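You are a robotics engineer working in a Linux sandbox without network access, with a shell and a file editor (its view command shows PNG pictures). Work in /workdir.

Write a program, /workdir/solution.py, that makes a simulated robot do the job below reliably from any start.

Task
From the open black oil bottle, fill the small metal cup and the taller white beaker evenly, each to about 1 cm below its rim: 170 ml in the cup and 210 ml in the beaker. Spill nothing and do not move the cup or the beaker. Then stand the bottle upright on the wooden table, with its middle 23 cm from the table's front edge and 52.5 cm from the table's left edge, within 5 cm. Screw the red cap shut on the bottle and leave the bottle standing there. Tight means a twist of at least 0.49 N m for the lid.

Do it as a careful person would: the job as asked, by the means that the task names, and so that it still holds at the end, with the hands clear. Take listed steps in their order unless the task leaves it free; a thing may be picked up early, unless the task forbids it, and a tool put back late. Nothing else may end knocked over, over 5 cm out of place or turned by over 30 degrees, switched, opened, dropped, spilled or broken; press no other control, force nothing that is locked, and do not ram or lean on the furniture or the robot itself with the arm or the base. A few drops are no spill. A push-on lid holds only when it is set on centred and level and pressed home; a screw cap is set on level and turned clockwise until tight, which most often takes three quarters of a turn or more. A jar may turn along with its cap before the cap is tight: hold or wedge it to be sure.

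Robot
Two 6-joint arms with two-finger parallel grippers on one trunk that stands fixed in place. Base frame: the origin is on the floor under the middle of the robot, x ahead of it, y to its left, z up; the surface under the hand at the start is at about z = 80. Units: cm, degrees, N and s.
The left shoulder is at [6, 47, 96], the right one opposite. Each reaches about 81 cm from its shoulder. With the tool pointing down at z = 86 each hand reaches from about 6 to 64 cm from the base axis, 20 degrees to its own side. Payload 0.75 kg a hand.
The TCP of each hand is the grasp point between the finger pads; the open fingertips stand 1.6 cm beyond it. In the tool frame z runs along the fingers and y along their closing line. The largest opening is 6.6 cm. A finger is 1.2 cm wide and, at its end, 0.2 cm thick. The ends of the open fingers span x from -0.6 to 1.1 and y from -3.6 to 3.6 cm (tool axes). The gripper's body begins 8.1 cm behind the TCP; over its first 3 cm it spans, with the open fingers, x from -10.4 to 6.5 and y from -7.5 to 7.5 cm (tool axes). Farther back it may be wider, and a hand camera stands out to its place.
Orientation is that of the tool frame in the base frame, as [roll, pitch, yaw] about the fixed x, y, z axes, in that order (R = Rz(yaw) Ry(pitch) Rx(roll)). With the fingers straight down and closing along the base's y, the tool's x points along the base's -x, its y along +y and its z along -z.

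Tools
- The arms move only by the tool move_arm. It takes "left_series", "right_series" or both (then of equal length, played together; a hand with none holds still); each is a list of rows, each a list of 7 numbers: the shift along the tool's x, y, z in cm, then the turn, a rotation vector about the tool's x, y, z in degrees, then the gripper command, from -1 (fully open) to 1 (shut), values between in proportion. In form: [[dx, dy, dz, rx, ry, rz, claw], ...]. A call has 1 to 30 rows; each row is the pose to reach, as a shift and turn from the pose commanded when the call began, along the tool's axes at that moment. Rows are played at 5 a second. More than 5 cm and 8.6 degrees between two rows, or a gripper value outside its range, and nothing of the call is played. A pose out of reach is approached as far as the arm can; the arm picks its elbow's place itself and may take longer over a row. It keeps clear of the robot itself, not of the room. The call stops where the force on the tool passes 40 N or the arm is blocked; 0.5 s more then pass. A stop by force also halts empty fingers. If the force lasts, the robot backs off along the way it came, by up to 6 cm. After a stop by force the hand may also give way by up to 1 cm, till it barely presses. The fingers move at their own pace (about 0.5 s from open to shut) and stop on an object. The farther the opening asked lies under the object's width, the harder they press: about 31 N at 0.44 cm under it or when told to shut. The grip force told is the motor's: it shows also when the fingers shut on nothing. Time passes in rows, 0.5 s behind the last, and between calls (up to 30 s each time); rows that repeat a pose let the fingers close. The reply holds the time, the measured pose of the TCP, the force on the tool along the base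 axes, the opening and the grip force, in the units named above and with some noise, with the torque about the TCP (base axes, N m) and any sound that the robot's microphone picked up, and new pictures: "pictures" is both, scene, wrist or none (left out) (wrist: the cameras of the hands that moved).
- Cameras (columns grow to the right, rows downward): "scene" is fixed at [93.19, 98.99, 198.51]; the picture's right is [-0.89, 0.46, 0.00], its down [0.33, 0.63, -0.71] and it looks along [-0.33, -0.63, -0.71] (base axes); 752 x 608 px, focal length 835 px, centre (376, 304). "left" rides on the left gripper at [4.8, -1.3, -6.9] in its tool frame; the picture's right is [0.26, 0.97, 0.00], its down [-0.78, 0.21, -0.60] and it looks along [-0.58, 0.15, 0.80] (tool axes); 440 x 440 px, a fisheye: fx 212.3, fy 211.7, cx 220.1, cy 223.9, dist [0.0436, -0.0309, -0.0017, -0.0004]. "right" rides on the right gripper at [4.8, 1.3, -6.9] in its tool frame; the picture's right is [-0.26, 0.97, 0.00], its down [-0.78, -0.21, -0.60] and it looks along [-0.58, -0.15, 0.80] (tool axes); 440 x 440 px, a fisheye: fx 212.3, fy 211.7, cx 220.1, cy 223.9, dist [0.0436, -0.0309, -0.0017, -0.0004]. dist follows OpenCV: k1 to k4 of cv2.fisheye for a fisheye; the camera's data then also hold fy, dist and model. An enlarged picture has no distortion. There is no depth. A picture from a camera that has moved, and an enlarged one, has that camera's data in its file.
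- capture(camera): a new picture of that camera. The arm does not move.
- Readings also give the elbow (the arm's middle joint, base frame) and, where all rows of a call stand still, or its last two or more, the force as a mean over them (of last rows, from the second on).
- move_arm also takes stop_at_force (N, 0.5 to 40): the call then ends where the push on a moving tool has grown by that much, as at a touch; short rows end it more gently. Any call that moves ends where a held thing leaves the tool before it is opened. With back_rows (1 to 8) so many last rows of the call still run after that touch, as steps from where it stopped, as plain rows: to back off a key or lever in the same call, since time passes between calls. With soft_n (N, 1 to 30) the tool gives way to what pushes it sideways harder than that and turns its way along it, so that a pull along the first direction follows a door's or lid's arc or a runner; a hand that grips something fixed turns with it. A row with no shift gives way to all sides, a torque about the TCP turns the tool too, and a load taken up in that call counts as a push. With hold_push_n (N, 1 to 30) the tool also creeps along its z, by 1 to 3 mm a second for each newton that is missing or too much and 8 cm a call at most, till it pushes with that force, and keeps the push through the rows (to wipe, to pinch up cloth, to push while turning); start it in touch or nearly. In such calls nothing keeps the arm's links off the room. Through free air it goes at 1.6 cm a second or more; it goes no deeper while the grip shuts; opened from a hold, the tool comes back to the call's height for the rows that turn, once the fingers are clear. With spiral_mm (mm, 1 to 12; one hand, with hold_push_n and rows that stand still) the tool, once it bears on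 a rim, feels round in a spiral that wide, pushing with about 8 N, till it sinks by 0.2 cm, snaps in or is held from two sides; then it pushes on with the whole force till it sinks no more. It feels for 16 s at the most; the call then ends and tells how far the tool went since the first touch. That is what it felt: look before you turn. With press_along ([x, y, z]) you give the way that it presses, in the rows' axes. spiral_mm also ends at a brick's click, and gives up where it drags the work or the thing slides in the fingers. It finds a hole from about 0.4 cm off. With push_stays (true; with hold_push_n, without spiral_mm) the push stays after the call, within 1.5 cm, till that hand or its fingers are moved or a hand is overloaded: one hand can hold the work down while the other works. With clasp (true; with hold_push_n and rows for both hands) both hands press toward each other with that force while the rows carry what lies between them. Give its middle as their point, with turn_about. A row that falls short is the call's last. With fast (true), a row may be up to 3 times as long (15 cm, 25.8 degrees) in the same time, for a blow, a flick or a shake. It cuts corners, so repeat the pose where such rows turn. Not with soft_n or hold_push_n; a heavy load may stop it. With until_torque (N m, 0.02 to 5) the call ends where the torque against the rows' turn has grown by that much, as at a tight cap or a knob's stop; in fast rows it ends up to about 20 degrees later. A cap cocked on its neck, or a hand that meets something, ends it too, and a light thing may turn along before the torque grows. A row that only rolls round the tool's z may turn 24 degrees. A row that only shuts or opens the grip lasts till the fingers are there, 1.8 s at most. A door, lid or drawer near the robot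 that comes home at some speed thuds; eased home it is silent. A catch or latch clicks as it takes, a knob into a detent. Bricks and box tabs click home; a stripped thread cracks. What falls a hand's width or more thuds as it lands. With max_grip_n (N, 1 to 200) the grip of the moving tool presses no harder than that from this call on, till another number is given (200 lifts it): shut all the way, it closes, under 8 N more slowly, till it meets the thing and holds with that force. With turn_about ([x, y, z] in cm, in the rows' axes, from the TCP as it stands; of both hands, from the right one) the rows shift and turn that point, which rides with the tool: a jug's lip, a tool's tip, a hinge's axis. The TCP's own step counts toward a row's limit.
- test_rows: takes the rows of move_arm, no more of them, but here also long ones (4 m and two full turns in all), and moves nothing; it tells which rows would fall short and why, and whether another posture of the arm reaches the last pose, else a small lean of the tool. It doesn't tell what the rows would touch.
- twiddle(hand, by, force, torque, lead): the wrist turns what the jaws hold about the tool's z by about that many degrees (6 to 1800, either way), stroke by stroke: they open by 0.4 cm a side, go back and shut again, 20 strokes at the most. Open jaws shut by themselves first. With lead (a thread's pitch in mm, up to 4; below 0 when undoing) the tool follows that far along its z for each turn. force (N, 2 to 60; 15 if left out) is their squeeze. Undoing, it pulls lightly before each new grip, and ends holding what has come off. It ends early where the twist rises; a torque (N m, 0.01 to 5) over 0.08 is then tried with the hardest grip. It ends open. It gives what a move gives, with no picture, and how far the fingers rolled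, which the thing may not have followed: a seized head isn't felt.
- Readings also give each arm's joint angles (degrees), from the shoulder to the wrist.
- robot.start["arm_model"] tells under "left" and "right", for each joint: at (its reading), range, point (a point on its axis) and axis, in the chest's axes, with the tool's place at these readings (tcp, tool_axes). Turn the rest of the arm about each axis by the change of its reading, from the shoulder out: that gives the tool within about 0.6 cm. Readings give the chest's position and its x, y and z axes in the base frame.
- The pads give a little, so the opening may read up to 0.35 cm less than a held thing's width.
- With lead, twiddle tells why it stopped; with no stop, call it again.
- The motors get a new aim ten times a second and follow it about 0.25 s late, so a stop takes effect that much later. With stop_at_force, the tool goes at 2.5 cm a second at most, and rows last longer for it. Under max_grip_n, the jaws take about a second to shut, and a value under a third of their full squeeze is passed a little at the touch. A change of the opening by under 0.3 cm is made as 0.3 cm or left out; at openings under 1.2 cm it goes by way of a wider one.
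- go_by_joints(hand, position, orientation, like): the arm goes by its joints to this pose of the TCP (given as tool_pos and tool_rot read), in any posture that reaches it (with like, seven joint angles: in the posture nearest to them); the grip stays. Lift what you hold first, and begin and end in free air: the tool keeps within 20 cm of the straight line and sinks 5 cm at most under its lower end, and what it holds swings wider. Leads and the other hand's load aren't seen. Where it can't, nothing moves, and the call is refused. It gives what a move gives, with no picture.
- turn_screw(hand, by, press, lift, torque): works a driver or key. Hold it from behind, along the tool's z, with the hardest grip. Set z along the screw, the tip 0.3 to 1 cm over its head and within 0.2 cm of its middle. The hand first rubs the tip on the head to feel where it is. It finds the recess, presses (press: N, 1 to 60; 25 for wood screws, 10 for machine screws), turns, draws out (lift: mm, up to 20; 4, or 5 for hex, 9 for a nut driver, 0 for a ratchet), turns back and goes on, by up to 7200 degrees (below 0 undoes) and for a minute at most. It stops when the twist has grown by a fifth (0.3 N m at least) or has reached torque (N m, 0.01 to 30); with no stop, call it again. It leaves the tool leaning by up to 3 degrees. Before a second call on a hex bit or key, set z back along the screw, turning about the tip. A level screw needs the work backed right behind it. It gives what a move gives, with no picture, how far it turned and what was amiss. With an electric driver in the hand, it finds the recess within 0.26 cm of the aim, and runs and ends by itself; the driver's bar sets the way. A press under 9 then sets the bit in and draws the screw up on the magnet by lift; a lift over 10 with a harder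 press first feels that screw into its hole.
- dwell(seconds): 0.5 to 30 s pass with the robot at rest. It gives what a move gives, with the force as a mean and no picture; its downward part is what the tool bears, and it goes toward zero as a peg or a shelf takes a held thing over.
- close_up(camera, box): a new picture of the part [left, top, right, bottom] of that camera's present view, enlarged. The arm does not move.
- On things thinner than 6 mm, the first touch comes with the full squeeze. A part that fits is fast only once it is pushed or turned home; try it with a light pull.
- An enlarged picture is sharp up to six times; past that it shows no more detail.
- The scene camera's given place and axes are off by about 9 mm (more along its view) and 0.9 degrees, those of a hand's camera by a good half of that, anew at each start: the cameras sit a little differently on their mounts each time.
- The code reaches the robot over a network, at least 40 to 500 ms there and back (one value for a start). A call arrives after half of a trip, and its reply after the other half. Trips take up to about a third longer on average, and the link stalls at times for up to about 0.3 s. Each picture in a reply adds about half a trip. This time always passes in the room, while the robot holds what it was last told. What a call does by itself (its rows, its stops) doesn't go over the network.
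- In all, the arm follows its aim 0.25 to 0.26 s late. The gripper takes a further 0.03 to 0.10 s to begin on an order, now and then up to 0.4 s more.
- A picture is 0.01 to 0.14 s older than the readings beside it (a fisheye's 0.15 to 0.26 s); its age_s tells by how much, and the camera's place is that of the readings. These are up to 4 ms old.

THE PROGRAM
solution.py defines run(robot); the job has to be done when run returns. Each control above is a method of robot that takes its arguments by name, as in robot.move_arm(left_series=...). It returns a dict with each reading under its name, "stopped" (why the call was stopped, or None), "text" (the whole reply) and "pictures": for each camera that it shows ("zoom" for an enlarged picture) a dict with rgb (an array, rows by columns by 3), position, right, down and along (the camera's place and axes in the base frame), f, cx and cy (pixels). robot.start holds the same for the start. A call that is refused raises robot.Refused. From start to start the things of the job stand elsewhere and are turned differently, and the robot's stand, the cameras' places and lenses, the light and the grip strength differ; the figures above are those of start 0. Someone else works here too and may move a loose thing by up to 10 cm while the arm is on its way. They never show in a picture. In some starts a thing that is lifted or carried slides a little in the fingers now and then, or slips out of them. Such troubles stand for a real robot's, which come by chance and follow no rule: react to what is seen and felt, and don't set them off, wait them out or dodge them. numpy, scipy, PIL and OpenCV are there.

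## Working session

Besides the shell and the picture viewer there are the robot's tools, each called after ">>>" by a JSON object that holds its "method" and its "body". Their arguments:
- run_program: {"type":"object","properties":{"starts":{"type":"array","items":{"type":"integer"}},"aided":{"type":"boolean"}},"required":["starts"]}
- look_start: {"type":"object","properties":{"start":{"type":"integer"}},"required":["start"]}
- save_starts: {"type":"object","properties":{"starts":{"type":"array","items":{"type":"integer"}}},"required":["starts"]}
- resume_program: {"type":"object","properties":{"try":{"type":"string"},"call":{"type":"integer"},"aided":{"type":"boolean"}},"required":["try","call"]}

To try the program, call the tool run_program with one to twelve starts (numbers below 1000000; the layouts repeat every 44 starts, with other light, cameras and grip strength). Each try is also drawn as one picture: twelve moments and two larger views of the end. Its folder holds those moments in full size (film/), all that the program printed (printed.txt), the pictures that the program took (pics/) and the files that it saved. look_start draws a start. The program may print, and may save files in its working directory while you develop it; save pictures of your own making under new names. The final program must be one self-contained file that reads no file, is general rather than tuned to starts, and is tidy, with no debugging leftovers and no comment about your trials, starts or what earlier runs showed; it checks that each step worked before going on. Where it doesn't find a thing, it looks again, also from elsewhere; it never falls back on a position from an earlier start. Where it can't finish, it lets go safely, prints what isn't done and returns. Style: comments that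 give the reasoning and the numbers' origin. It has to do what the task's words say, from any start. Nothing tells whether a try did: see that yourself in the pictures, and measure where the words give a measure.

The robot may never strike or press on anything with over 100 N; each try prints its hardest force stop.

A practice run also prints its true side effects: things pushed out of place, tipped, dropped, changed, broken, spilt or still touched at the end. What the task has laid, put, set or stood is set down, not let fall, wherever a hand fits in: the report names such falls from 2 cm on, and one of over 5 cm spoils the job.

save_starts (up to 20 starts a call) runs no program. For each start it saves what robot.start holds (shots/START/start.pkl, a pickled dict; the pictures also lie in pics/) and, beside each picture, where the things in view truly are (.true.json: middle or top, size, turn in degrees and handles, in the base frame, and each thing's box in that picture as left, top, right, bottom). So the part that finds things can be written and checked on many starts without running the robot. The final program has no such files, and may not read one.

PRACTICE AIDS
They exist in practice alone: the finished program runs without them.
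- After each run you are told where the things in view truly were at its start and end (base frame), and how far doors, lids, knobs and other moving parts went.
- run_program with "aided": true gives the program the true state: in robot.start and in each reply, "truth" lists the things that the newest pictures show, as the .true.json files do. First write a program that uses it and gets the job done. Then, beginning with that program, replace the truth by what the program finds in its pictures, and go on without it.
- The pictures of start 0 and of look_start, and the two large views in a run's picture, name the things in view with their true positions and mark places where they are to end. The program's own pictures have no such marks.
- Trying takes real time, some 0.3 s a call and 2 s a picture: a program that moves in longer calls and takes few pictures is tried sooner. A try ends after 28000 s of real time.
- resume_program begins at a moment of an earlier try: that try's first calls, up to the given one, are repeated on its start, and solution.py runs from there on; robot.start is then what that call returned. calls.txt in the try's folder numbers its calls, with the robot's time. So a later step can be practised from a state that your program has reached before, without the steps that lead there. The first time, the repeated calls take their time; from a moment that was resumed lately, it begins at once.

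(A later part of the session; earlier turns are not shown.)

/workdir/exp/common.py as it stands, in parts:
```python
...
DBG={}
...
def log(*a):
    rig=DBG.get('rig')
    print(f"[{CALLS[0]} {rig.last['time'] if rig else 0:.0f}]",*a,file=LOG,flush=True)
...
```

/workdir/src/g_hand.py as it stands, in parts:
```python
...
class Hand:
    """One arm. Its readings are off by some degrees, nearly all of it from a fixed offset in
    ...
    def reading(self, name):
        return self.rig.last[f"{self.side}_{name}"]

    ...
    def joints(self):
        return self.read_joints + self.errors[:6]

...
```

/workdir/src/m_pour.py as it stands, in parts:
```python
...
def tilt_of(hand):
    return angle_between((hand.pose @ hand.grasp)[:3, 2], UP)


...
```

```bash
cd /workdir && cat src/b_arm.py; sed -n 1,60p src/l_work.py; cat exp/common.py | head -90
```

```text
# ---------------------------------------------------------------------------------------------
# The arms
# ---------------------------------------------------------------------------------------------

JOINTS = [0, 1, 3, 4, 5, 6]     # the third of the seven joints in the readings is a dummy
OPEN, SHUT = -1.0, 1.0
FULL_OPENING = 6.6
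# Half width of each joint's friction band, unloaded: it stays put until its command is this far off.
FRICTION = np.array([0.16, 0.25, 0.42, 0.15, 0.25, 0.17])
# The shoulder's burden is the torque of gravity on it, in degrees of sag. As measured with a load at
# growing reach, its motor lifts freely up to this burden, slowly at 0.1 more and not at all at 0.2 more.
EASY_BURDEN = 2.25


class Kinematics:
    """Closed-form model of one arm (waist, shoulder, elbow, three wrist axes through a point)."""

    def __init__(self, start, side):
        m = start["arm_model"][side]
        chest = np.array(start["chest position"])
        pts = np.array(m["point"]) + chest
        self.sign = m["axis"][0][2]                     # the left arm's readings are mirrored
        self.shoulder = pts[1]
        self.upper = np.linalg.norm(pts[3] - pts[1])
        self.fore = np.linalg.norm(pts[5] - pts[3])
        self.hand = np.linalg.norm(np.array(m["tcp"]) + chest - pts[5])
        upper = rot_z(-self.sign * m["at"][0]) @ (pts[3] - pts[1])
        self.bend = math.degrees(math.atan2(upper[0], upper[2])) - m["at"][1]
        self.low, self.high = np.array(m["range"])[JOINTS].T

    def moved(self, offset, shift):
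        """This arm with its joints' zeros off by offset and its base by shift."""
        kin = copy.copy(self)
        kin.shoulder, kin.low, kin.high = self.shoulder + shift, self.low + offset, self.high + offset
        return kin

    def chain(self, q):
        """Elbow, wrist and tool pose at the joint angles q."""
        waist = rot_z(self.sign * q[0])
        elbow = self.shoulder + self.upper * (waist @ rot_y(q[1] + self.bend))[:, 2]
        fore = waist @ rot_y(q[1] + q[2])
        wrist = elbow + self.fore * fore[:, 2]
        R = fore @ rot_z(self.sign * q[3]) @ rot_y(q[4]) @ rot_z(self.sign * q[5])
        return elbow, wrist, pose(R, wrist + self.hand * R[:, 2])

    def solve(self, T):
        """Both wrist solutions for a pose, elbow up; joint ranges are not applied."""
        w = T[:3, 3] - self.hand * T[:3, 2] - self.shoulder
        d = math.sqrt(w @ w)
        if not 12.0 < d < self.upper + self.fore - 0.05:
            return []
        az = azimuth(w)
        lean = math.degrees(math.atan2(math.hypot(w[0], w[1]), w[2]))
        a = math.degrees(math.acos((self.upper ** 2 + d * d - self.fore ** 2) / (2 * self.upper * d)))
        b = math.degrees(math.acos((self.fore ** 2 + d * d - self.upper ** 2) / (2 * self.fore * d)))
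        q1 = lean - a - self.bend
        M = (rot_z(az) @ rot_y(lean + b)).T @ T[:3, :3]
        pitch = math.degrees(math.acos(max(-1.0, min(1.0, M[2, 2]))))
        r1 = math.degrees(math.atan2(M[1, 2], M[0, 2]))
        r2 = math.degrees(math.atan2(M[2, 1], -M[2, 0]))
        s = self.sign
        return [np.array([s * az, q1, lean + b - q1, wrap(s * (r1 + f)), k * pitch, wrap(s * (r2 + f))])
                for k, f in ((1, 0.0), (-1, 180.0))]

    def sag(self, q, load):
        """How far the joints' commands must lie beyond q to bear the arm and a load (kg). The factors
        (degrees per cm of lever) come from comparing commands with readings in free air."""
        elbow, wrist, T = self.chain(q)
        links = np.diff([self.shoulder, elbow, wrist, T[:3, 3]], axis=0)
        upper, fore, hand = links @ heading(self.sign * q[0])
        forearm = rot_z(self.sign * q[0]) @ rot_y(q[1] + q[2])
        droop = (0.4 + load) * np.array([T[1, 2], -T[0, 2], 0.0])
        return np.array([
            0.0, -0.1 - 0.035 * upper - 0.021 * fore - 0.008 * hand - 0.017 * load * (upper + fore + hand),
            -0.013 * fore - 0.005 * hand - 0.008 * load * (fore + hand),
            self.sign * forearm[:, 2] @ droop, (forearm @ rot_z(self.sign * q[3]))[:, 1] @ droop, 0.0])

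    def burden(self, q, load):
        return -self.sag(q, load)[1]

    def margin(self, q):
        """Degrees to the nearest joint stop, to the stretched elbow or to the straight wrist."""
        return min((q - self.low).min(), (self.high - q).min(), q[2] - self.bend - 8.0,
                   abs(q[4]) - 8.0)

    def follow(self, q, poses):
        """Joint angles along a path of poses that begins near q, or None where it breaks."""
        out = []
        for T in poses:
            near = [s for s in self.solve(T) if s[4] * q[4] > 0]
            if not near:
                return None
            nxt = q + wrap(near[0] - q)
            if np.abs(nxt - q).max() > 45.0:
                return None
            out.append(nxt)
            q = nxt
        return out


# One sigma of the six joint offsets (degrees), and of the arm's place in the scene camera's frame (cm).
ERROR_SPREAD = np.array([1.2, 1.2, 1.2, 2.5, 1.5, 2.5, 1.5, 1.5, 0.6])

# The gripper as balls (x, y, z, radius in tool axes): wrist and motor, the fingers' rails, the
# camera, and the block opposite the camera. Their bounds are those given for the gripper's body.
GRIPPER_BALLS = np.array(
    [[0, 0, -20, 4.5], [0, 0, -16, 4.2], [0, 0, -12, 4.0]]
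    + [[x, y, -9.6, 2.2] for x in (-1.5, 1.5) for y in (-5.6, -2.8, 0.0, 2.8, 5.6)]
    + [[4.6, 0, -8.8, 2.4], [4.2, 0, -12, 2.4]]
    + [[-5, 0, -12, 3.0], [-7.8, 0, -10.5, 3.2], [-8.2, 0, -13.5, 3.2]])
# One finger, with y from its pad.
FINGER_BALLS = np.array([[0.3, 0.2, 1.1, 0.6], [0.3, 0.45, -0.3, 0.8], [0.2, 0.9, -2.0, 1.2],
                         [0.9, 1.6, -4.3, 1.6], [-0.9, 1.5, -4.5, 1.5], [1.0, 1.8, -6.5, 1.9],
                         [-1.0, 1.8, -6.5, 1.9]])


def hand_balls(opening):
    finger = FINGER_BALLS + [0, opening / 2, 0, 0]
    return np.concatenate([GRIPPER_BALLS, finger, finger * [1, -1, 1, 1]])


def placed(T, balls):
    return np.column_stack([apply(T, balls[:, :3]), balls[:, 3]])


def body_balls(kin, q, opening):
    """The whole arm as balls in the base frame: five each for upper arm and forearm, then the hand."""
    elbow, wrist, T = kin.chain(q)
    t = np.linspace(0.0, 0.8, 5)[:, None]
    links = np.concatenate([kin.shoulder + t * (elbow - kin.shoulder), elbow + t * (wrist - elbow)])
    return np.concatenate([np.column_stack([links, [5.5, 5, 5, 5, 5.5, 6, 5.5, 4.5, 4.5, 4.5]]),
                           placed(T, hand_balls(opening))])


# ---------------------------------------------------------------------------------------------
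# Going, looking, taking and setting down
# ---------------------------------------------------------------------------------------------

def attempt(step, *arguments, tries=8):
    """Does a step, anew after each setback. A step plans from whatever state it finds."""
    for _ in range(tries):
        try:
            return step(*arguments)
        except Setback as setback:
            why = setback
            log('SETBACK', step.__name__, why)  #DBG
    raise Unfinished(str(why))


def watch(scene, view=None):
    if moved := scene.update(view):
        raise Setback(f"the {moved[0].name} is not where it was")


def go_along(hand, path, **options):
    stopped = hand.go(path, **options)
    check_hold(hand)
    if stopped:
        raise Setback(f"the {hand.side} arm stopped: {stopped}")
    if gap(hand.pose, hand.kin.chain(path[-1])[2])[0] > 4.0:
        raise Setback(f"the {hand.side} arm doesn't get where it should go")


def travel(scene, hand, postures, detour=True):
    """Goes to the first of the postures to which there is a way, and returns its number. Things
    may be moved meanwhile, so it looks after each leg, and legs are short near the things."""
    space = Space(scene, hand, hand.opening, hand.held and (hand.held, hand.grasp))
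    if way := space.way_up(hand.joints):    # a lost thing may stand right beside the hand
        log('rise', len(way))  #DBG
        hand.synchronise()
        go_along(hand, way, speed=8.0)
    for number, goal in enumerate(postures):
        if way := space.route(hand.joints, goal):
            break
    else:
        if not (detour and postures):
            raise Setback(f"the {hand.side} arm finds no way")
        park(scene, hand)   # high up, the wrist can swing over to its other side with a load upright
        return travel(scene, hand, postures, detour=False)
    log('travel', hand.side, number, len(way), goal.round())  #DBG
    hand.touching = False
    while way:
        hand.synchronise()
        tools = np.array([hand.kin.chain(q)[2][:3, 3] for q in [hand.joints] + way])
        length = np.cumsum(np.linalg.norm(np.diff(tools, axis=0), axis=1))
        near = np.array([space.nearest_thing(q) for q in way]) < 10.0
        n = max(1, int(np.argmax(np.append((length > 14.0) & near, True))))
        go_along(hand, way[:n])
        way = way[n:]
        watch(scene)
    return number


def park(scene, hand, rather=None):
import pickle,time,base64,zlib
LOG=open('log.txt','w')
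np.set_printoptions(suppress=True, linewidth=200, legacy='1.25')
DBG={}
NAMES={'bottle':'bottle','cup':'cup','beaker':'beaker','cap':'lid'}
def log(*a):
    rig=DBG.get('rig')
    print(f"[{CALLS[0]} {rig.last['time'] if rig else 0:.0f}]",*a,file=LOG,flush=True)
def truth(rig, name):
    return rig.__dict__.get('known', {}).get(name)
def tpos(rig, name):
    t = truth(rig, name)
    return None if t is None else np.array(t.get('centre', t.get('top')))
def frame_off(sc):
    tt=truth(sc.rig,'table')
    return sc.table[:3,3]-tt['top'] if tt and sc.table is not None else np.zeros(3)
def st(h,tag,thing=None):
    rig=h.rig
    b=truth(rig,NAMES[thing.name]) if thing else {}
    log(tag,h.side[0],'tcp',h.pose[:3,3].round(2),'op',h.opening,h.reading('grasp_force'),*[v for k,v in (b or {}).items() if k not in('name','size','box','foot_top_z')], rig.last['stopped'] or '')
def report(sc):
    rig=sc.rig; off=frame_off(sc); log('off',off.round(2),'cam',sc.camera[:3,3].round(),[h.errors.round(1) for h in rig.hands])
    for t in sc.things:
        p=tpos(rig,NAMES[t.name])
        log(t.name,None if t.T is None else t.place[:2].round(2),None if p is None or t.T is None else (t.place-off-p)[:2].round(2), '' if t.round or t.T is None or p is None else round(wrap(azimuth(t.T[:3,0])-truth(rig,'bottle')['yaw'],180),1))
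def lip_error(sc,pour):
    h=sc.rig.right; lip=apply(h.pose@h.grasp,[0,1.55*pour.side,NECK_TOP]); b=truth(sc.rig,'bottle')
    return f"{(rot_z(-pour.way)@(lip-pour.top)).round(1)} {b and b.get('tilt')}"
WALLS=open('walls.pkl','wb')
def dump(*a):
    pickle.dump((CALLS[0],)+tuple(x.astype(np.float16) if isinstance(x,np.ndarray) and x.dtype==np.float32 else x for x in a),WALLS);WALLS.flush()
CALLS=[0]
_call=Rig.call
def _counted(self,name,**a):
    r=_call(self,name,**a); CALLS[0]+=1
    known=self.__dict__.setdefault('known',{})
    for t in r.get('truth') or []:
        for n in ('bottle','cup','beaker','lid','wooden table'):
            if n in t['name'] and t['name'].split()[-1]==n.split()[-1]:
                n=n.split()[-1]; old=known.get(n); known[n]=t
                sc=DBG.get('scene'); held=[NAMES[h.held.name] for h in self.hands if h.held]
                if old and 'centre' in t and n not in held and not old.get('held') and np.linalg.norm(np.subtract(t['centre'],old['centre']))>0.6: log('   TRUTH moved',n,old['centre'],t['centre'],t.get('yaw'),t.get('tilt'),[h.pose[:3,3].round() for h in self.hands])
                t['held']=n in held
    extra=[x for x in r['text'].split('\n') if x and 'joints allow' not in x and 'stops so far' not in x and x!=r.get('stopped') and not x.startswith(('left_','right_','time','chest','left joints','truth','picture','Picture'))] if name not in('capture','close_up') else []
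    if extra or r.get('stopped'): log('   TEXT',name,r.get('stopped'),[e[:200] for e in extra])
    return r
Rig.call=_counted
def dbg_begin(sc):
    DBG['rig']=sc.rig;DBG['scene']=sc
def save(sc,tag,**extra):
    rig=sc.rig; rig.call('dwell',seconds=0.5)
    light=lambda d:{k:v for k,v in d.items() if k!='pictures'}
    start=light(rig.robot.start); start['pictures']={s:{**rig.robot.start['pictures'][s],'rgb':np.zeros((8,8,3),np.uint8)} for s in('left','right')}
    d=dict(start=start,last=light(rig.last),call=CALLS[0],scene={k:v for k,v in sc.__dict__.items() if not isinstance(v,(Rig,Thing)) and k!='things'},things=[{k:t.__dict__[k] for k in('T','dry','weight','filled') if k in t.__dict__} for t in sc.things],extra=extra,known=rig.__dict__.get('known',{}),
      hands=[{k:(v.name if k=='held' and v else v) for k,v in h.__dict__.items() if k not in('rig','kin','nominal')} for h in rig.hands])
    open(f'ck_{tag}_{CALLS[0]}.txt','w').write("CHECKPOINT="+repr(base64.b64encode(zlib.compress(pickle.dumps(d))))+"\n"); log('saved',tag,CALLS[0])
def restore(robot):
    d=pickle.loads(zlib.decompress(base64.b64decode(CHECKPOINT)))
    class Old: start=d['start']
    rig=Rig(Old); rig.last=d['last']; rig.known=d['known']; CALLS[0]=d['call']
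    class Proxy:
        start=d['start']
        def __getattr__(s,n): return getattr(robot,n)
    rig.robot=Proxy(); sc=Scene(rig); sc.__dict__.update(d['scene'])
    for t,T in zip(sc.things,d['things']): t.__dict__.update(T)
    for h,s in zip(rig.hands,d['hands']):
        h.__dict__.update(s); h.kin=h.nominal.moved(h.errors[:6],h.errors[6:]); h.held=getattr(sc,s['held']) if s['held'] else None
    dbg_begin(sc)
    return sc

def measure(sc):
    out=[]
    for v in (v for v in (sc.cup,sc.beaker) if v.T is not None):
        view=sc.close_view(sc.view(),v,v.T)
        cam=Node(view.T,(0,0,0,0.15,0.15,0.15)); s=Sight(view,cam,v.shape,Node(v.T),0.03); search([s],[cam],2,(9,5,5,3,3,2),300); refine([s],[cam])
        z,c,seen=far_wall(view,v); dump('wall',v.name,'scene',z,c,seen); l=oil_level(z,c,seen,v.dry.get('scene',0.8))
        out.append(f'{v.name} depth {v.shape.height-l:.2f} V {v.volume(l):.0f} (match {s.match:.2f} seen {seen[10:60].mean():.2f})')
    log('MEASURE',*out); print(*out)

MOVES=open('moves.txt','w')
def trace(h,part):
    q=h.read_joints; c=h.nominal.follow(q,part[-1:])
    print(CALLS[0],h.side[0],len(part),'q',q.round(1),'cmd-q',c and (c[0]-q).round(1),'F',h.reading('wrist_force'),'M',h.reading('torque'),'op',h.opening,'STOP' if h.rig.last['stopped'] else '',file=MOVES,flush=True)
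```

```bash
cd /workdir && cat build.sh; cat src/j_plan.py | sed -n 1,150p; cat > exp/e82.py <<'E'

_attempt=attempt
def attempt(step,*a,tries=8):
    return _attempt(step,*a,tries=1 if step is fill and False else 8)
class Enough(Exception): pass
_play=Hand.play
STOPS=[0]
def play(h,poses,claw=None,**o):
    r=_play(h,poses,claw,**o)
    if r:
        STOPS[0]+=1
        log('STOP at',h.joints.round(1),'tilt',round(tilt_of(h),1),h.reading('wrist_force'),h.reading('torque'))
        if STOPS[0]==1: log('path\n',np.array(DBG['pour'].path).round(1))
        if STOPS[0]>=3: raise Enough()
    return r
Hand.play=play
_run=run
def run(robot):
    try: _run(robot)
    except Enough: print('enough')
E
./build.sh exp/common.py src/z_run.py exp/e82.py
```

```text
#!/bin/bash
# usage: build.sh main.py [modules...]  -> solution.py
cd /workdir
cat src/[a-y]_*.py "$@" > solution.py
python3 -m py_compile solution.py && wc -l solution.py
# ---------------------------------------------------------------------------------------------
# Ways through the room
# ---------------------------------------------------------------------------------------------

PLATFORM_Z = 83.8       # top of the robot's own platform
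JOINT_WEIGHTS = np.array([1.6, 1.6, 1.2, 0.6, 0.8, 0.4])    # roughly how far each joint throws the hand


def effort(a, b):
    return float(np.linalg.norm((b - a) * JOINT_WEIGHTS))


def between(a, b, step=4.0):
    """Postures from just after a up to b, on a straight line of the joints."""
    n = max(1, math.ceil(np.abs((b - a) * JOINT_WEIGHTS).max() / step))
    return [a + (b - a) * (i + 1) / n for i in range(n)]


class Space:
    """The room as one arm meets it. load is a thing in the fingers with its pose in the tool's frame.
    places puts things elsewhere (None: out of the way), and other replaces the other arm's balls."""

    def __init__(self, scene, hand, opening=FULL_OPENING, load=None, places=None, other=None):
        self.kin, self.opening, self.load = hand.kin, opening, load
        self.weight = load[0].weight if load else 0.0
        self.places = {t: t.T for t in scene.standing()} | (places or {})
        self.places = {t: T for t, T in self.places.items() if T is not None}
        self.other = scene.rig.other(hand).balls() if other is None else other
        # A thing that hasn't been found might stand anywhere.
        unknown = [t for t in scene.things[:3] if t.T is None and not t.gone]
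        self.floor = TABLE_Z + max([0.0] + [t.shape.height for t in unknown])
        # The platform ends 1.5 cm or more before the table, and a wall stands behind it. Both are
        # reckoned from the table, so that the scene camera's error drops out.
        self.front = scene.table[0, 3] - TABLE_DEPTH / 2 - 1.5
        self.back = scene.table[0, 3] + TABLE_DEPTH / 2 + 8.0

    def balls(self, q):
        balls = body_balls(self.kin, q, self.opening)[2:]
        if self.load:
            thing, grasp = self.load
            return np.concatenate([balls, placed(self.kin.chain(q)[2] @ grasp, thing.balls)])
        return balls

    def gaps(self, balls):
        """The distance of each ball from everything in the way."""
        p = balls[:, :3]
        foot = np.hypot(*(p[:, :2] - self.kin.shoulder[:2]).T)
        base = np.hypot(np.maximum(foot - 9.0, 0), np.maximum(p[:, 2] - 100.0, 0))
        over = p[:, 2] - self.floor
        base[:3] = over[:3] = np.inf    # the upper arm stays by its base
        d = [over, self.back - p[:, 0], p[:, 0] + 12.0, base,
             np.hypot(np.maximum(p[:, 0] - self.front, 0), np.maximum(p[:, 2] - PLATFORM_Z, 0))]
        d += [thing.distance(p, T) for thing, T in self.places.items()]
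        if len(self.other):
            d.append((cdist(p, self.other[:, :3]) - self.other[:, 3]).min(1) - 1.0)
        return np.min(d, axis=0) - balls[:, 3]

    def way_up(self, q):
        """Postures that raise the arm from the shoulder until it is over any thing not yet found."""
        way = [q]
        while self.floor > TABLE_Z and way[-1][1] > self.kin.low[1] + 5.0:
            balls = self.balls(way[-1])[3:]
            if (balls[:, 2] - balls[:, 3]).min() > self.floor + 1.0:
                break
            way.append(way[-1] - [0, 2.0, 0, 0, 0, 0])
        return way[1:]

    def nearest_thing(self, q):
        balls = self.balls(q)
        return min((t.clearance(balls, T) for t, T in self.places.items()), default=np.inf)

    def room(self, q):
        balls = self.balls(q)
        own = (cdist(balls[12:, :3], balls[:4, :3]) - balls[12:, 3:] - balls[:4, 3]).min()
        return min(self.gaps(balls).min(), own)

    def overload(self, q):
        return self.kin.burden(q, self.weight) - EASY_BURDEN

    def strain(self, path):
        """What a path's grade loses by coming near the limit of the shoulder's strength."""
        return 3.0 * max(0.0, max(map(self.overload, path)) + 0.05)

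    def paths(self, poses, need, margin=3.0):
        """Each way for the arm to follow the poses with need cm of room and margin degrees from its
        limits, with a grade up to 1 for how much it has of both and how little it is strained."""
        for q in self.kin.solve(poses[0]):
            path = self.kin.follow(q, poses)
            if path and (spare := min(map(self.kin.margin, path))) > margin:
                if (room := min(map(self.room, path))) > need:
                    yield path, min(1.0, spare / 20.0, room / 3.5) - self.strain(path)

    def allows(self, q, need):
        if min((q - self.kin.low).min(), (self.kin.high - q).min()) < 1.0:
            return False
        if self.load and self.load[0].shape is BOTTLE:  # open: it stays within 25 degrees of upright
            if (self.kin.chain(q)[2] @ self.load[1])[2, 2] < 0.9:
                return False
        return self.room(q) >= need

    def stopovers(self, a, b, count):
        """Postures to go by: the tool between both ends, but higher and scattered."""
        rng, A, B = np.random.default_rng(0), self.kin.chain(a)[2], self.kin.chain(b)[2]
        for i in range(count):
            t = rng.choice([0.0, 1.0, rng.uniform()])
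            T = shifted(blend(A, B, t), [*rng.normal(0, 2 + 12 * i / count, 2), rng.uniform(0, 25)])
            T = turned(T, [0, 0, rng.normal(0, 40 * i / count)], T[:3, 3])
            yield from self.kin.solve(T)
            if not self.load:
                yield a + t * (b - a) + rng.normal([0, -25, 0, 0, 0, 0], [10, 15, 20, 20, 20, 20])

    def route(self, a, b, need=3.0, count=60):
        """Postures from a to b that keep need cm from everything (less near an end that has less),
        or None. Shortest way over scattered stopovers; a leg is checked only when it is wanted."""
        ends = [(self.kin.chain(q)[2][:3, 3], self.room(q)) for q in (a, b)]
        heaviest = max(0.0, self.overload(a), self.overload(b)) + 0.02

        def free(q):
            tool = self.kin.chain(q)[2][:3, 3]
            rooms = [room - 0.2 + 0.15 * np.linalg.norm(tool - p) for p, room in ends]
            return self.overload(q) < heaviest and self.allows(q, min([need] + rooms))

        if all(map(free, between(a, b))):
            return between(a, b)
        nodes = np.array([a, b] + [q for q in self.stopovers(a, b, count) if free(q)])
        cost = cdist(*[nodes * JOINT_WEIGHTS] * 2) + 5.0
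        cost[0, 1] = cost[1, 0] = np.inf
        checked = set()
        for _ in range(3 * count):
            length, before = dijkstra(cost, indices=1, return_predecessors=True)
            if not np.isfinite(length[0]):
                break
            way = [0]
            while way[-1] != 1:
                way.append(before[way[-1]])
            for i, j in zip(way, way[1:]):
                if (i, j) not in checked and not all(map(free, between(nodes[i], nodes[j]))):
                    cost[i, j] = cost[j, i] = np.inf
                    break
                checked.add((i, j))
            else:
                return [q for i, j in zip(way, way[1:]) for q in between(nodes[i], nodes[j])]
        return None


def in_sight(eye, points, balls):
    """The share of the points that no ball hides from the eye."""
    to, at = points - eye, balls[:, :3] - eye
    along = np.clip(to @ at.T / (to * to).sum(1)[:, None], 0.0, 1.0)
    miss = np.linalg.norm(along[..., None] * to[:, None] - at, axis=2)
2785 solution.py
```

>>> {"method": "run_program", "body": {"starts": [454105], "aided": true}}

```text
start 454105: the program ran to its end; ended at 128 s after 86 calls; force stops 4, the hardest at 40 N; side effects: oil bottle tipped; oil bottle is still touched; picture: runs/060_start454105/film.png
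truly, at the start (base frame, cm): motor oil bottle middle [41.4, -9.0, 91.1], turned -63.0 degrees; oil cup middle [58.9, -27.1, 83.8], turned -160.0 degrees; coolant beaker middle [38.4, -23.7, 84.5], turned 80.0 degrees; long wooden table top [55.0, 7.5, 80.0], turned 90.0 degrees; lid middle [34.0, 5.0, 81.1], turned 90.0 degrees
truly, at the end (base frame, cm): motor oil bottle middle [64.5, -16.9, 87.3], turned 149.0 degrees; oil cup middle [58.9, -27.1, 83.8], turned -160.0 degrees; coolant beaker middle [38.4, -23.7, 84.5], turned 80.0 degrees; long wooden table top [55.0, 7.5, 80.0], turned 90.0 degrees; lid middle [34.0, 5.0, 81.1], turned 90.0 degrees
enough
```

```bash
cd /workdir && cut -c1-260 runs/060_start454105/log.txt | tail -62; grep -v miss runs/060_start454105/moves.txt | tail -22 | cut -c1-220
```

```text
[12 2] off [-0.18 -0.59  0.  ] cam [ 58. -88. 159.] [array([-1. ,  0.4,  0.6, -0.4,  2.2,  3.9,  0.1, -0.6,  0.3]), array([-0.5, -0.2, -0.5,  3.7, -1.8,  2.7, -0.2, -0. , -0.2])]
[12 2] bottle [41.23 -9.49] [0.01 0.1 ] -0.2
[12 2] cup [ 58.72 -27.7 ] [ 0.   -0.01] 
[12 2] beaker [ 38.23 -24.24] [0.01 0.05] 
[12 2] cap None None 
[16 2] holds {(10.0, 11.0): 1.0, (0.0, 12.5): 1.0, (20.0, 12.5): 0.95} 2 [(0.88, (20.0, 12.5)), (0.36, (20.0, 12.5))] [-0.34 -0.34]
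[16 2] travel left 0 27 [ -5. -14.  86.   0.  88.   0.]
[20 20] travel right 0 21 [  13.   40.   79.   66.   92. -122.]
[31 34] sight bottle 0.85 0.79 [ 0.03 -0.02] 0.6
[39 49] at r tcp [ 41.79 -10.19  93.16] op 6.61 0.1 [41.4, -9.0, 91.1] -63.0 0 False 
[40 50] shut r tcp [ 41.77 -10.19  93.19] op 5.74 32.7 [41.7, -8.9, 91.2] -63.0 1 False 
[41 52] lifted r tcp [ 41.69 -10.25  94.75] op 5.74 33.0 [41.6, -9.0, 92.7] -62.0 2 True 
[42 52] pours cup [(1.05, 240.0, -1, 1.0, 2.5, 0.08), (1.01, 315.0, -1, 0.73, 4.1, 0.0), (0.92, 315.0, -1, 0.73, 4.1, 0.0), (0.89, 247.5, -1, 1.0, 4.6, 0.0)]
[42 52] travel right 0 31 [ 42.  28.  78. 105. -68. -81.]
[55 72] track 0.73 0.80 [-0.3  0.7  0.1  1.6]
[58 79]   tilt 80.00/80.01 V 0 Q 0.0 v 0.99 1.00 b 0.89 0.56 [0.8 0.1 0.1 2.3] depth 7.50 [-1.4 -0.1  2.1] 82
[59 80]    TEXT move_arm stopped in row 4 (right hand): the force on the tool passed its limit at 40 N (the readings are from after the stop); the commanded pose is now the measured one []
[60 81] STOP at [ 42.   50.6  82.6  67.5 -62.5  36.3] tilt 78.1 [-0.9, -0.2, -6.5] [-0.15, 0.31, 0.08]
[60 81] path
 [[ 41.6  27.8  78.  105.5 -67.7 -80.5]
 [ 41.6  28.2  77.4 105.2 -66.2 -75.8]
 [ 41.7  28.8  77.3 104.4 -64.5 -70.3]
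 [ 41.8  30.   78.2 102.7 -62.5 -63.2]
 [ 41.8  31.7  79.5 100.1 -60.5 -54.5]
 [ 41.9  34.2  81.   96.5 -58.7 -44.6]
 [ 41.9  36.1  81.6  93.4 -57.4 -36.1]
 [ 42.   37.1  81.7  91.  -56.5 -29.1]
 [ 42.   38.1  81.8  88.4 -55.8 -22. ]
 [ 42.   39.2  81.9  85.6 -55.3 -14.7]
 [ 42.   40.8  82.1  82.4 -55.2  -6.7]
 [ 42.   42.3  82.2  79.2 -55.4   1. ]
 [ 42.   43.5  82.3  76.3 -55.8   8.5]
 [ 42.   45.8  82.3  72.8 -56.7  16.9]
 [ 42.   47.6  82.2  69.9 -57.9  24.5]
 [ 42.   48.8  82.1  67.5 -59.1  31.4]
 [ 41.9  49.   82.3  65.6 -60.2  37.4]
 [ 41.9  48.9  82.6  63.9 -61.3  43. ]
 [ 41.8  48.5  83.1  62.5 -62.5  48.4]
 [ 41.8  48.   83.6  61.3 -63.8  53.7]
 [ 41.7  47.5  84.1  60.2 -65.2  58.9]
 [ 41.7  47.1  84.7  59.2 -66.8  64.1]
 [ 41.6  46.6  85.3  58.3 -68.3  69.3]
 [ 41.5  46.2  85.9  57.7 -70.   74.4]]
[63 88]    TEXT move_arm stopped in row 5 (right hand): the force on the tool passed its limit at 40 N (the readings are from after the stop); the commanded pose is now the measured one []
[64 88] STOP at [ 42.1  50.2  82.4  70.6 -60.5  24.1] tilt 67.5 [3.6, 2.7, -6.5] [0.01, 0.56, 0.2]
[67 102] SETBACK fill the right arm stopped: stopped in row 4 (right hand): the force on the tool passed its limit at 40 N (the readings are from after the stop); the commanded pose is now the measured one
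[68 102] pours cup [(1.26, 240.0, -1, 1.0, 2.5, 0.03), (1.0, 315.0, -1, 0.8, 4.0, 0.0), (0.97, 247.5, -1, 1.0, 4.8, 0.0), (0.96, 315.0, -1, 0.8, 4.0, 0.0)]
[68 102] travel right 0 1 [ 42.  27.  79. 103. -68. -79.]
[75 110] track 0.73 0.81 [0.  0.7 0.1 1.4]
[78 117]   tilt 80.00/80.00 V 0 Q 0.0 v 0.99 1.00 b 0.89 0.57 [0.8 0.1 0.1 2.4] depth 7.50 [-1.3  0.1  2.2] 82
[80 119]   tilt 80.50/79.90 V 0 Q 0.0 v 1.00 0.96 b 0.91 0.52 [0.8 0.1 0.1 2.4] depth 7.50 [-0.7 -0.   1.9] 82
[81 120]    TEXT move_arm stopped in row 3 (right hand): the force on the tool passed its limit at 40 N (the readings are from after the stop); the commanded pose is now the measured one []
[82 121] STOP at [ 42.2  50.1  82.5  67.3 -62.4  36.7] tilt 79.0 [2.4, 2.0, -9.1] [-0.2, -0.01, -0.41]
[85 127]    TEXT move_arm stopped in row 6 (right hand): the force on the tool passed its limit at 40 N (the readings are from after the stop); the commanded pose is now the measured one []
[86 128] STOP at [ 42.2  49.7  82.4  71.5 -60.2  23.3] tilt 67.3 [2.3, 2.8, -8.3] [-0.24, 0.17, 0.14]
40 r 4 q [  25.4   37.8   84.4   72.5   77.6 -126.6] cmd-q [ 0.  -1.5 -0.1  0.3  0.1 -0.2] F [-1.3, 0.5, 0.7] M [0.05, -0.04, -0.22] op 5.74 
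41 r 9 q [  25.4   36.3   83.6   71.7   78.7 -124.1] cmd-q [-0.  -2.6  0.   1.1  0.2 -0. ] F [17.2, 6.5, -6.5] M [-0.15, 0.12, 0.37] op 5.74 
43 r 22 q [ 33.7  25.6  83.5  87.2  13.1 -98.3] cmd-q [-0.1 -2.6 -0.9  0.6 -0.1 -0.1] F [6.3, 5.2, -6.4] M [0.02, 0.06, 0.2] op 5.74 
47 r 18 q [ 40.8  27.7  77.9 105.1 -65.9 -87. ] cmd-q [-0.1 -2.3 -0.5 -1.1 -0.3  0.5] F [0.7, 0.7, -7.5] M [-0.12, -0.1, 0.1] op 5.74 
49 r 5 q [ 41.2  27.9  77.5 105.9 -71.  -85.5] cmd-q [-0.  -2.3 -0.5 -1.  -0.1 -0. ] F [10.6, 8.9, -2.7] M [0.24, 0.17, 0.2] op 5.74 
52 r 24 q [ 41.8  39.6  82.   86.  -58.7 -20.7] cmd-q [-0.2 -2.7 -0.9 -0.9 -0.2  0.8] F [-4.8, -4.4, -7.2] M [-0.29, -0.02, 0.03] op 5.74 
56 r 18 q [ 42.3  50.6  79.9  69.  -64.5  26.4] cmd-q [-0.1 -2.5 -0.5 -1.  -0.4  0.9] F [1.5, 2.6, -6.3] M [-0.14, 0.27, -0.06] op 5.74 
57 r 7 q [ 42.1  50.8  80.5  67.2 -65.2  31.6] cmd-q [ 0.  -2.4 -1.  -0.5 -0.3  0.3] F [-2.0, -2.9, -6.6] M [-0.21, 0.38, 0.32] op 5.74 
59 r 5 q [ 41.7  50.7  82.2  67.6 -65.6  31.3] cmd-q [ 0.  -4.  -0.7 -1.  -0.3  1.4] F [-3.2, -2.9, 0.1] M [-0.34, -0.22, -0.19] op 5.74 STOP
61 r 5 q [ 41.8  50.6  81.6  69.9 -64.1  23.6] cmd-q [-0.1 -4.3 -0.3 -1.1 -0.5  1.2] F [9.4, 6.4, -16.5] M [-0.13, 0.44, 0.33] op 5.74 
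63 r 30 q [ 41.8  50.4  82.   71.  -63.6  19.2] cmd-q None F [-2.3, -3.2, 0.3] M [-0.21, 0.46, 0.24] op 5.74 STOP
65 r 30 q [ 41.6  36.4  82.   90.6 -62.2 -37.3] cmd-q [-0.1 -4.2 -1.  -0.5 -0.4  0.3] F [-0.8, -0.7, -14.5] M [-0.09, 0.12, 0.39] op 5.74 
66 r 30 q [ 41.2  27.2  78.3 103.1 -71.3 -84. ] cmd-q [-0.  -3.6 -0.2 -1.  -0.2  0. ] F [10.5, 8.9, -8.9] M [0.07, -0.03, 0.4] op 5.74 
67 r 1 q [ 41.2  27.2  78.3 102.9 -71.3 -84. ] cmd-q [ 0.1 -2.  -0.5 -1.   0.1  0.2] F [-1.1, -0.4, -5.6] M [0.0, 0.19, -0.36] op 5.74 
69 r 4 q [ 41.5  27.7  78.3 102.9 -71.2 -84.3] cmd-q [-0.1 -2.4 -0.6 -0.9 -0.1  0.3] F [-2.4, -2.9, -8.0] M [-0.02, 0.0, 0.18] op 5.74 
72 r 24 q [ 41.8  39.2  82.4  84.6 -60.7 -19. ] cmd-q [ 0.  -2.4 -1.  -0.4 -0.3  0.2] F [10.0, 9.6, -6.2] M [-0.27, 0.06, -0.11] op 5.74 
76 r 17 q [ 42.2  50.1  81.2  68.4 -64.2  26.7] cmd-q [-0.2 -2.5 -1.  -0.7 -0.3  1. ] F [-7.1, -4.6, -6.6] M [-0.3, -0.06, -0.06] op 5.74 
77 r 8 q [ 41.8  50.3  80.9  67.2 -64.6  31.7] cmd-q [ 0.1 -2.4 -0.8 -0.8 -0.5  0.9] F [-1.5, -1.6, -6.3] M [-0.27, 0.05, 0.06] op 5.74 
79 r 4 q [ 41.8  50.3  81.7  67.5 -65.5  32.1] cmd-q [ 0.1 -3.5 -0.5 -0.8 -0.4  0.6] F [1.9, 2.0, -11.2] M [-0.13, 0.21, 0.01] op 5.74 
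81 r 4 q [ 41.8  50.3  82.2  67.6 -65.5  31.7] cmd-q [ 0.  -3.6 -0.8 -1.  -0.5  1.4] F [-0.9, -0.4, -1.1] M [-0.29, -0.08, -0.07] op 5.74 STOP
83 r 5 q [ 41.7  50.1  81.9  69.5 -63.8  23.6] cmd-q [ 0.2 -4.1 -0.7 -0.6 -0.8  1.2] F [9.1, 5.8, -16.4] M [-0.3, 0.24, 0.26] op 5.74 
85 r 30 q [ 41.9  49.9  81.9  71.9 -63.3  18. ] cmd-q None F [1.3, -1.6, -1.5] M [-0.25, 0.2, -0.04] op 5.74 STOP
```

```bash
cd /workdir && grep -A1 "^\(52\|56\|57\|59\|61\|63\|66\|76\|77\|79\|81\|83\) r" runs/060_start454105/moves.txt | grep miss | cut -c1-200; grep -n "weight" src/f_things.py src/h_find.py src/i_scene.py | head; python3 - <<'E'
import glob,re,numpy as np
rows=[]
for f in glob.glob('/workdir/runs/0[3-5]*/moves.txt'):
    prev=None
    for l in open(f):
        if l.startswith('     miss'):
            m=re.match(r'\s*miss \[([^\]]*)\] \[([^\]]*)\] (\[\[.*\]\]) ([\d.\-]+)',l)
            if m and prev and prev.split()[1]=='r':
                miss=list(map(float,m.group(1).split())); sl=list(map(float,m.group(2).split()))
                if sl[1]<-0.5: rows.append((float(m.group(4)),miss[1],f.split('/')[-2],'STOP' in prev))
        else: prev=l
b=np.array([r[0] for r in rows]); m=np.array([r[1] for r in rows])
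for lo in np.arange(1.8,2.5,0.05):
    k=(b>=lo)&(b<lo+0.05)
    if k.sum(): print(f'{lo:.2f} n {k.sum():4d} runs {len({r[2] for r,x in zip(rows,k) if x}):3d} med {np.median(m[k]):.2f} p5 {np.percentile(m[k],5):.2f} min {m[k].min():.2f} stops {sum(r[3] for r,x in zip(rows,k) if x)}')
E
grep -h " pours " runs/0[4-5]*/log.txt | sed 's/.*pours //' | python3 -c "
import sys,re
n=0;out=[]
for l in sys.stdin:
    name,rest=l.split(' ',1); o=eval(rest); n+=1
    if o and o[0][-1]>0: out.append((o[0][-1],name,[(x[0],x[1],x[3],x[4],x[5]) for x in o]))
print(n,len(out))
for o in sorted(out)[::-1]: print(o)
" | cut -c1-200 | head -40
```

```text
     miss [-0.11 -0.23 -0.44 -0.08  0.32  0.7 ] [ 1.  1.  1. -1.  1.  1.] [[0.0, -0.5, 0.2, -0.0, 0.1, 0.0], [-0.1, -0.1, 0.0, -0.3, -0.2, 0.1]] 2.16
     miss [-0.03  0.08  0.13 -0.18  0.26  0.34] [ 1.  1. -1. -1. -1.  1.] [[0.0, -0.5, 0.2, -0.1, 0.1, 0.4], [-0.2, -0.2, -0.4, -0.3, 0.0, 0.7]] 2.23
     miss [ 0.12  0.16 -0.43  0.35  0.22 -0.32] [-1.  1.  1. -1. -1.  1.] [[0.0, -0.5, 0.3, -0.2, 0.3, 0.5], [-0.2, -0.2, -0.4, -0.3, 0.0, 0.8]] 2.24
     miss [ 0.1  -1.44 -0.11 -0.4   0.12  1.06] [-1. -1.  1.  1. -1.  1.] [[0.0, -0.5, 0.3, 0.1, 0.5, 0.5], [-0.2, -0.1, -0.4, -0.2, 0.1, 0.5]] 2.21
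     miss [-0.02 -1.85  0.31 -0.36 -0.06  0.69] [ 1. -1. -1.  1.  1. -1.] [[0.0, -0.5, 0.3, 0.1, 0.5, 0.5], [-0.2, -0.1, -0.4, -0.2, 0.1, 0.5]] 2.21
     miss [  -0.45  -22.72   -3.85   32.25   -7.65 -103.41] [-1. -1.  1.  1. -1. -1.] [[0.0, -0.8, 0.5, -0.2, 0.5, 0.8], [-0.2, -0.1, -0.2, -0.5, 0.1, 0.5]] 1.97
     miss [-0.14  0.02 -0.18 -0.11  0.25  0.63] [ 1.  1. -1. -1. -1.  1.] [[0.1, -0.5, 0.0, 0.2, 0.4, 0.3], [-0.1, -0.1, -0.7, -0.1, -0.0, 0.4]] 2.23
     miss [ 0.22  0.09  0.11 -0.19 -0.18  0.21] [-1.  1. -1. -1. -1.  1.] [[0.0, -0.5, -0.1, 0.1, 0.6, 0.5], [-0.2, -0.1, -0.7, -0.1, 0.2, 0.8]] 2.23
     miss [ 0.   -1.05  0.33 -0.13  0.04 -0.05] [-1. -1.  1.  1. -1.  1.] [[0.2, -0.5, -0.0, -0.1, 0.4, 0.5], [-0.1, 0.0, -0.7, -0.1, 0.2, 0.8]] 2.21
     miss [ 0.15 -1.51  0.03  0.12 -0.41  0.56] [-0. -1. -1.  1.  1. -1.] [[0.2, -0.8, -0.0, -0.1, 0.5, 0.5], [-0.1, 0.0, -0.4, -0.2, 0.2, 0.8]] 2.21
src/h_find.py:73:    def __init__(self, name, shape, looks, boxes=None, balls=None, weight=0.0):
src/h_find.py:77:        self.balls, self.weight = balls, weight     # as a load
1.80 n   58 runs  21 med -0.07 p5 -0.39 min -0.53 stops 0
1.85 n  134 runs  28 med 0.00 p5 -0.25 min -0.74 stops 0
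1.90 n  115 runs  29 med -0.01 p5 -0.25 min -0.33 stops 0
1.95 n  112 runs  21 med 0.02 p5 -0.14 min -0.23 stops 1
2.00 n  166 runs  31 med 0.00 p5 -0.21 min -15.00 stops 3
2.05 n  124 runs  20 med -0.01 p5 -0.34 min -14.11 stops 1
2.10 n  134 runs  20 med 0.00 p5 -0.40 min -0.74 stops 0
2.15 n  129 runs  22 med -0.02 p5 -0.38 min -4.03 stops 1
2.20 n  171 runs  22 med -0.01 p5 -0.35 min -7.60 stops 1
2.25 n   29 runs   5 med -0.02 p5 -0.75 min -0.98 stops 1
2.35 n    1 runs   1 med -0.09 p5 -0.09 min -0.09 stops 0
50 6
(0.45, 'cup', [(-0.42, 330.0, 0.47, 5.0, 0.45), (-0.66, 330.0, 0.47, 5.0, 0.45), (-0.36, 322.5, 0.27, 5.0, 0.37), (-0.38, 322.5, 0.27, 5.0, 0.37)])
(0.15, 'cup', [(0.61, 105.0, 1.0, 4.3, 0.15), (0.53, 97.5, 1.0, 5.0, 0.18), (0.44, 97.5, 1.0, 5.0, 0.18), (0.41, 112.5, 1.0, 2.7, 0.27)])
(0.13, 'cup', [(1.01, 330.0, 0.73, 2.5, 0.13), (0.98, 337.5, 0.83, 2.5, 0.16), (0.95, 90.0, 1.0, 2.5, 0.14), (0.95, 97.5, 1.0, 2.5, 0.14)])
(0.11, 'cup', [(0.65, 315.0, 1.0, 4.9, 0.11), (0.54, 322.5, 1.0, 5.5, 0.12), (0.53, 322.5, 1.0, 5.5, 0.12), (0.2, 307.5, 1.0, 4.5, 0.25)])
(0.07, 'cup', [(1.09, 97.5, 1.0, 2.9, 0.07), (0.98, 97.5, 1.0, 2.9, 0.07), (0.91, 105.0, 1.0, 2.5, 0.14), (0.83, 90.0, 1.0, 4.1, 0.11)])
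(0.02, 'cup', [(1.18, 97.5, 0.73, 2.5, 0.02), (1.18, 105.0, 0.73, 2.5, 0.03), (1.17, 322.5, 0.6, 2.5, 0.0), (1.12, 97.5, 0.73, 2.5, 0.02)])
```

```bash
cd /workdir && python3 - <<'E'
import glob,re,numpy as np
for f in sorted(glob.glob('/workdir/runs/0[3-5]*/moves.txt')):
    prev=None
    for l in open(f):
        if l.startswith('     miss'):
            m=re.match(r'\s*miss \[([^\]]*)\] \[([^\]]*)\] (\[\[.*\]\]) ([\d.\-]+)',l)
            if m and prev:
                miss=list(map(float,m.group(1).split())); sl=list(map(float,m.group(2).split())); b=float(m.group(4))
                if sl[1]<-0.5 and (miss[1]<-0.7 and b>2.0 or 'STOP' in prev): print(f.split('/')[-2],b,miss[1],prev.strip()[:150])
        else: prev=l
E
grep -n "EASY_BURDEN\|overload\|strain" src/*.py | grep -v DBG | cut -c1-170; grep -n "Thing(\"bottle\"\|OIL_DENSITY\b" src/*.py | head -5; sed -n 80,120p dev/sim.py; nproc
```

```text
034_start27 1.98 0.32 68 r 11 q [ 45.1  20.1 100.5  23.  -36.7 -16.3] cmd-q [ 0.1 -1.9 -0.4  1.8  0.1 -1.4] F [1.9, 3.7, 1.7] M [-0.25, 0.44, 0.11] op 0.0 STOP
034_start32 2.24 -7.6 136 r 26 q [  17.9   57.    41.   100.1   43.8 -100.4] cmd-q [ 4.6 -9.7 21.9 20.1  1.  17.8] F [-11.1, -3.6, -1.4] M [0.11, 0.07, -0.2] op 5.71 STOP
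034_start32 1.63 -0.18 250 l 5 q [ 61.4  42.8  30.8 -25.2  83.7  52.6] cmd-q [ 0.  -2.2 -0.3 -0.2  0.   0. ] F [4.8, -9.1, 5.1] M [0.14, -0.07, 0.05] op 3.78 STOP
034_start32 1.63 -0.23 252 l 7 q [ 61.3  42.4  31.7 -24.8  83.2  52.9] cmd-q [ 0.1 -2.4  0.4 -0.6 -0.4  0.3] F [5.3, -10.3, 5.4] M [0.27, 0.09, 0.2] op 3.78 STOP
034_start32 1.62 0.18 254 l 6 q [ 61.3  41.4  34.3 -25.   81.4  53.6] cmd-q [ 0.1 -1.7 -0.9 -0.5  0.6  0. ] F [10.0, -19.0, 8.8] M [0.31, 0.09, 0.13] op 3.78 STOP
034_start32 1.62 0.28 256 l 5 q [ 61.3  41.1  35.7 -25.1  80.9  53.9] cmd-q [ 0.1 -1.7 -1.2 -0.4  0.4  0.1] F [10.2, -19.8, 9.1] M [0.3, 0.08, 0.12] op 3.78 STOP
034_start32 1.62 -0.05 258 l 6 q [ 61.3  40.9  36.6 -25.3  80.1  54.4] cmd-q [ 0.1 -1.9 -0.6 -0.3  0.2  0.1] F [-2.2, 5.0, -3.8] M [-0.23, -0.14, -0.1] op 3.78 STOP
034_start32 1.63 0.85 272 l 4 q [ 61.3  41.2  33.7 -25.   82.4  53. ] cmd-q [ 0.1 -0.8 -2.  -0.3  0.9 -0.2] F [7.9, -16.9, 8.2] M [0.32, 0.08, 0.13] op 3.78 STOP
034_start32 1.62 0.2 276 l 4 q [ 61.4  41.2  35.7 -25.3  81.   54.2] cmd-q [-0.1 -1.7 -0.3 -0.3  0.  -0.1] F [9.0, -18.5, 10.0] M [0.31, 0.06, 0.1] op 3.78 STOP
036_start477 2.16 -4.03 36 r 11 q [ 48.6  39.4  92.1 -12.  -30.3   8.2] cmd-q [ 3.5 -6.4  4.  12.7 -2.1 -9.5] F [-12.0, -11.9, 2.0] M [0.29, -0.16, 0.05] op 5.73 STOP
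037_start536 2.18 -0.78 63 r 9 q [  54.3   35.9   85.2  102.9   34.  -113.8] cmd-q [-0.  -3.  -0.4  0.5  0.4  0.1] F [2.9, 4.9, -8.6] M [-0.15, -0.01, -0.3] op 5.74
037_start537 2.04 1.1 30 r 11 q [  40.    31.    74.6   75.1   66.6 -103.1] cmd-q [ 0.  -1.2 -0.5  0.4  0.1 -0.2] F [1.2, 2.4, 0.8] M [-0.13, -0.19, -0.36] op 0.0 STOP
039_start549 2.27 -0.98 71 r 7 q [  32.3   50.7   58.3   72.6   73.5 -103.3] cmd-q [-0.1 -3.3 -0.2  1.2  0.1 -0.2] F [15.6, 9.2, -8.2] M [0.01, 0.08, 0.23] op 5.74
039_start549 2.27 -0.85 72 r 6 q [  32.1   50.6   59.4   72.7   72.9 -104.1] cmd-q [ 0.1 -3.5 -1.2  1.1  0.6  0.5] F [-8.3, -4.5, -1.7] M [0.15, -0.1, -0.34] op 5.74 STOP
039_start549 2.06 -14.11 75 r 11 q [  30.9   50.2   60.3   72.5   74.5 -103.6] cmd-q [ -6.8 -16.5   6.4  -1.3   6.9   3.4] F [-12.9, -11.2, -0.7] M [0.04, 0.12, 0.24] op 5.74 
039_start549 2.05 -13.56 78 r 10 q [  29.8   49.7   61.1   71.7   76.2 -103. ] cmd-q [ -6.2 -16.1   5.8  -0.7   5.9   3. ] F [-16.7, -10.9, -0.2] M [0.1, 0.17, 0.2] op 5.74 ST
039_start549 2.0 -15.0 81 r 11 q [  28.6   48.6   62.7   70.8   77.7 -102.1] cmd-q [ -6.5 -17.4   5.4  -0.4   6.1   2.9] F [-19.4, -11.3, -2.2] M [0.15, 0.17, 0.17] op 5.74 
040_start537 2.03 0.74 30 r 11 q [  39.9   31.5   74.5   75.3   66.8 -103.6] cmd-q [ 0.1 -1.5 -0.5  0.5 -0.1  0.2] F [3.3, 2.7, 0.7] M [-0.12, -0.24, -0.31] op 3.29 STOP
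040_start538 2.13 -0.74 72 r 9 q [  51.2   34.5   87.    98.2   41.1 -114.4] cmd-q [ 0.2 -2.9 -0.   0.8  0.2 -0.2] F [9.0, 11.2, -9.2] M [-0.04, 0.0, -0.11] op 5.72
src/b_arm.py:12:EASY_BURDEN = 2.25
src/g_hand.py:120:        overload = [self.kin.burden(q, self.load) - EASY_BURDEN for q in knots[1:]]
src/g_hand.py:121:        lifting = np.interp(overload, [-0.05, 0.03, 0.11], [42.0, 8.0, 2.0])     # degrees/s
src/j_plan.py:77:    def overload(self, q):
src/j_plan.py:78:        return self.kin.burden(q, self.weight) - EASY_BURDEN
src/j_plan.py:80:    def strain(self, path):
src/j_plan.py:82:        return 3.0 * max(0.0, max(map(self.overload, path)) + 0.05)
src/j_plan.py:86:        limits, with a grade up to 1 for how much it has of both and how little it is strained."""
src/j_plan.py:91:                    yield path, min(1.0, spare / 20.0, room / 3.5) - self.strain(path)
src/j_plan.py:116:        heaviest = max(0.0, self.overload(a), self.overload(b)) + 0.02
src/j_plan.py:121:            return self.overload(q) < heaviest and self.allows(q, min([need] + rooms))
src/k_choose.py:81:        self.heights = self.path = self.strain = None
src/k_choose.py:142:                pour.path, pour.strain = path, space.strain(path)
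src/k_choose.py:145:                grade = min(1.0, spare / 15.0) + min(seen, 0.7) - 0.15 * drop - 2.0 * pour.strain
src/k_choose.py:231:    """The cup first, unless it stands so far out that the full bottle would strain the shoulder."""
src/k_choose.py:233:    easy = options and options[0][1].strain < 0.1
src/k_choose.py:281:            grade -= 4.0 * max(0.0, burden - EASY_BURDEN)
src/k_choose.py:284:            if space.strain(carry) > max(0.15, space.strain(carry[:1]) + 0.03):
src/l_work.py:159:    return np.interp(hand.kin.burden(q, hand.load) - EASY_BURDEN, [0.0, 0.08], [2.0, 0.5])
src/l_work.py:308:        overloads = [hand.kin.burden(path[0], bottle.weight) - EASY_BURDEN for _, _, path in ways]
src/l_work.py:309:        easy = [way for way, over in zip(ways, overloads) if way[0] > 0.2 and over < 0.0]
src/l_work.py:310:        ways = easy or [way for way, over in zip(ways, overloads) if over < 0.03]
src/n_cap.py:198:    total, strained, at_rest = 0.0, 0.0, []
src/n_cap.py:216:                strained += b - a
src/n_cap.py:219:                strained = max(0.0, strained - (b - a)) if a else strained
src/n_cap.py:222:            ended = strained >= 25.0 and (twist > 0.8 or stopped or hand.opening < CAP_WIDTH - 0.2)
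src/n_cap.py:223:            if ended or twist > 0.95 or strained >= 70.0:
src/f_things.py:26:OIL_DENSITY = 0.00087   # kg per ml
src/i_scene.py:8:        self.bottle = Thing("bottle", BOTTLE, looks_black, BOTTLE_BOXES, BOTTLE_BALLS, FULL_WEIGHT)
src/k_choose.py:132:    space.weight -= OIL_DENSITY * poured
src/m_pour.py:188:            hand.load = bottle.weight = bottle.weight - OIL_DENSITY * (now - vessel.filled)
    if moved:
        t=sc.things[rng.choice(moved)]
        for _ in range(100):
            d=rng.uniform(4,10)*heading(rng.uniform(0,360)); T=shifted(t.T,d); c=t.corners(T)
            if (np.abs(c-sc.table[:3,3])[:,:2]<[29.5,52]).all() and all(o is t or o.distance(c,o.T).min()>1.5 and t.distance(o.corners(),T).min()>1.5 for o in sc.things):
                t.T=T; what=f'{t.name}{d[:2].round(0)}'; break
    W['last']={t:t.T for t in sc.things}; W['places']=[(t.place-off)[:2].round(0).tolist() for t in sc.things]
    globals()['survey']=lambda s:None
    class Mk:
        def __new__(c,r): return sc
    g=globals(); keep=g['Scene'],g['Rig']; g['Scene']=Mk; g['Rig']=lambda r:None; out=[]; g['print']=out.append
    t0=time.time()
    try: run(R)
    except Exception as e:
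        import traceback; out.append('CRASH '+traceback.format_exc()[-600:])
    finally: g['Scene'],g['Rig']=keep; del g['print']
    ok=out[0].startswith('Cup')
    print(seed,L,what,'ok' if ok else ('FAIL',out,W['places'],(sc.table[:2,3]-off[:2]).round(1)),NOTES,f'[{time.time()-t0:.0f}s]',flush=True)
    return sc
TABLE44=[50,7.5,80]
if __name__=='__main__':
    for s in eval(sys.argv[1]): episode(s,eval(sys.argv[2]))
2
```

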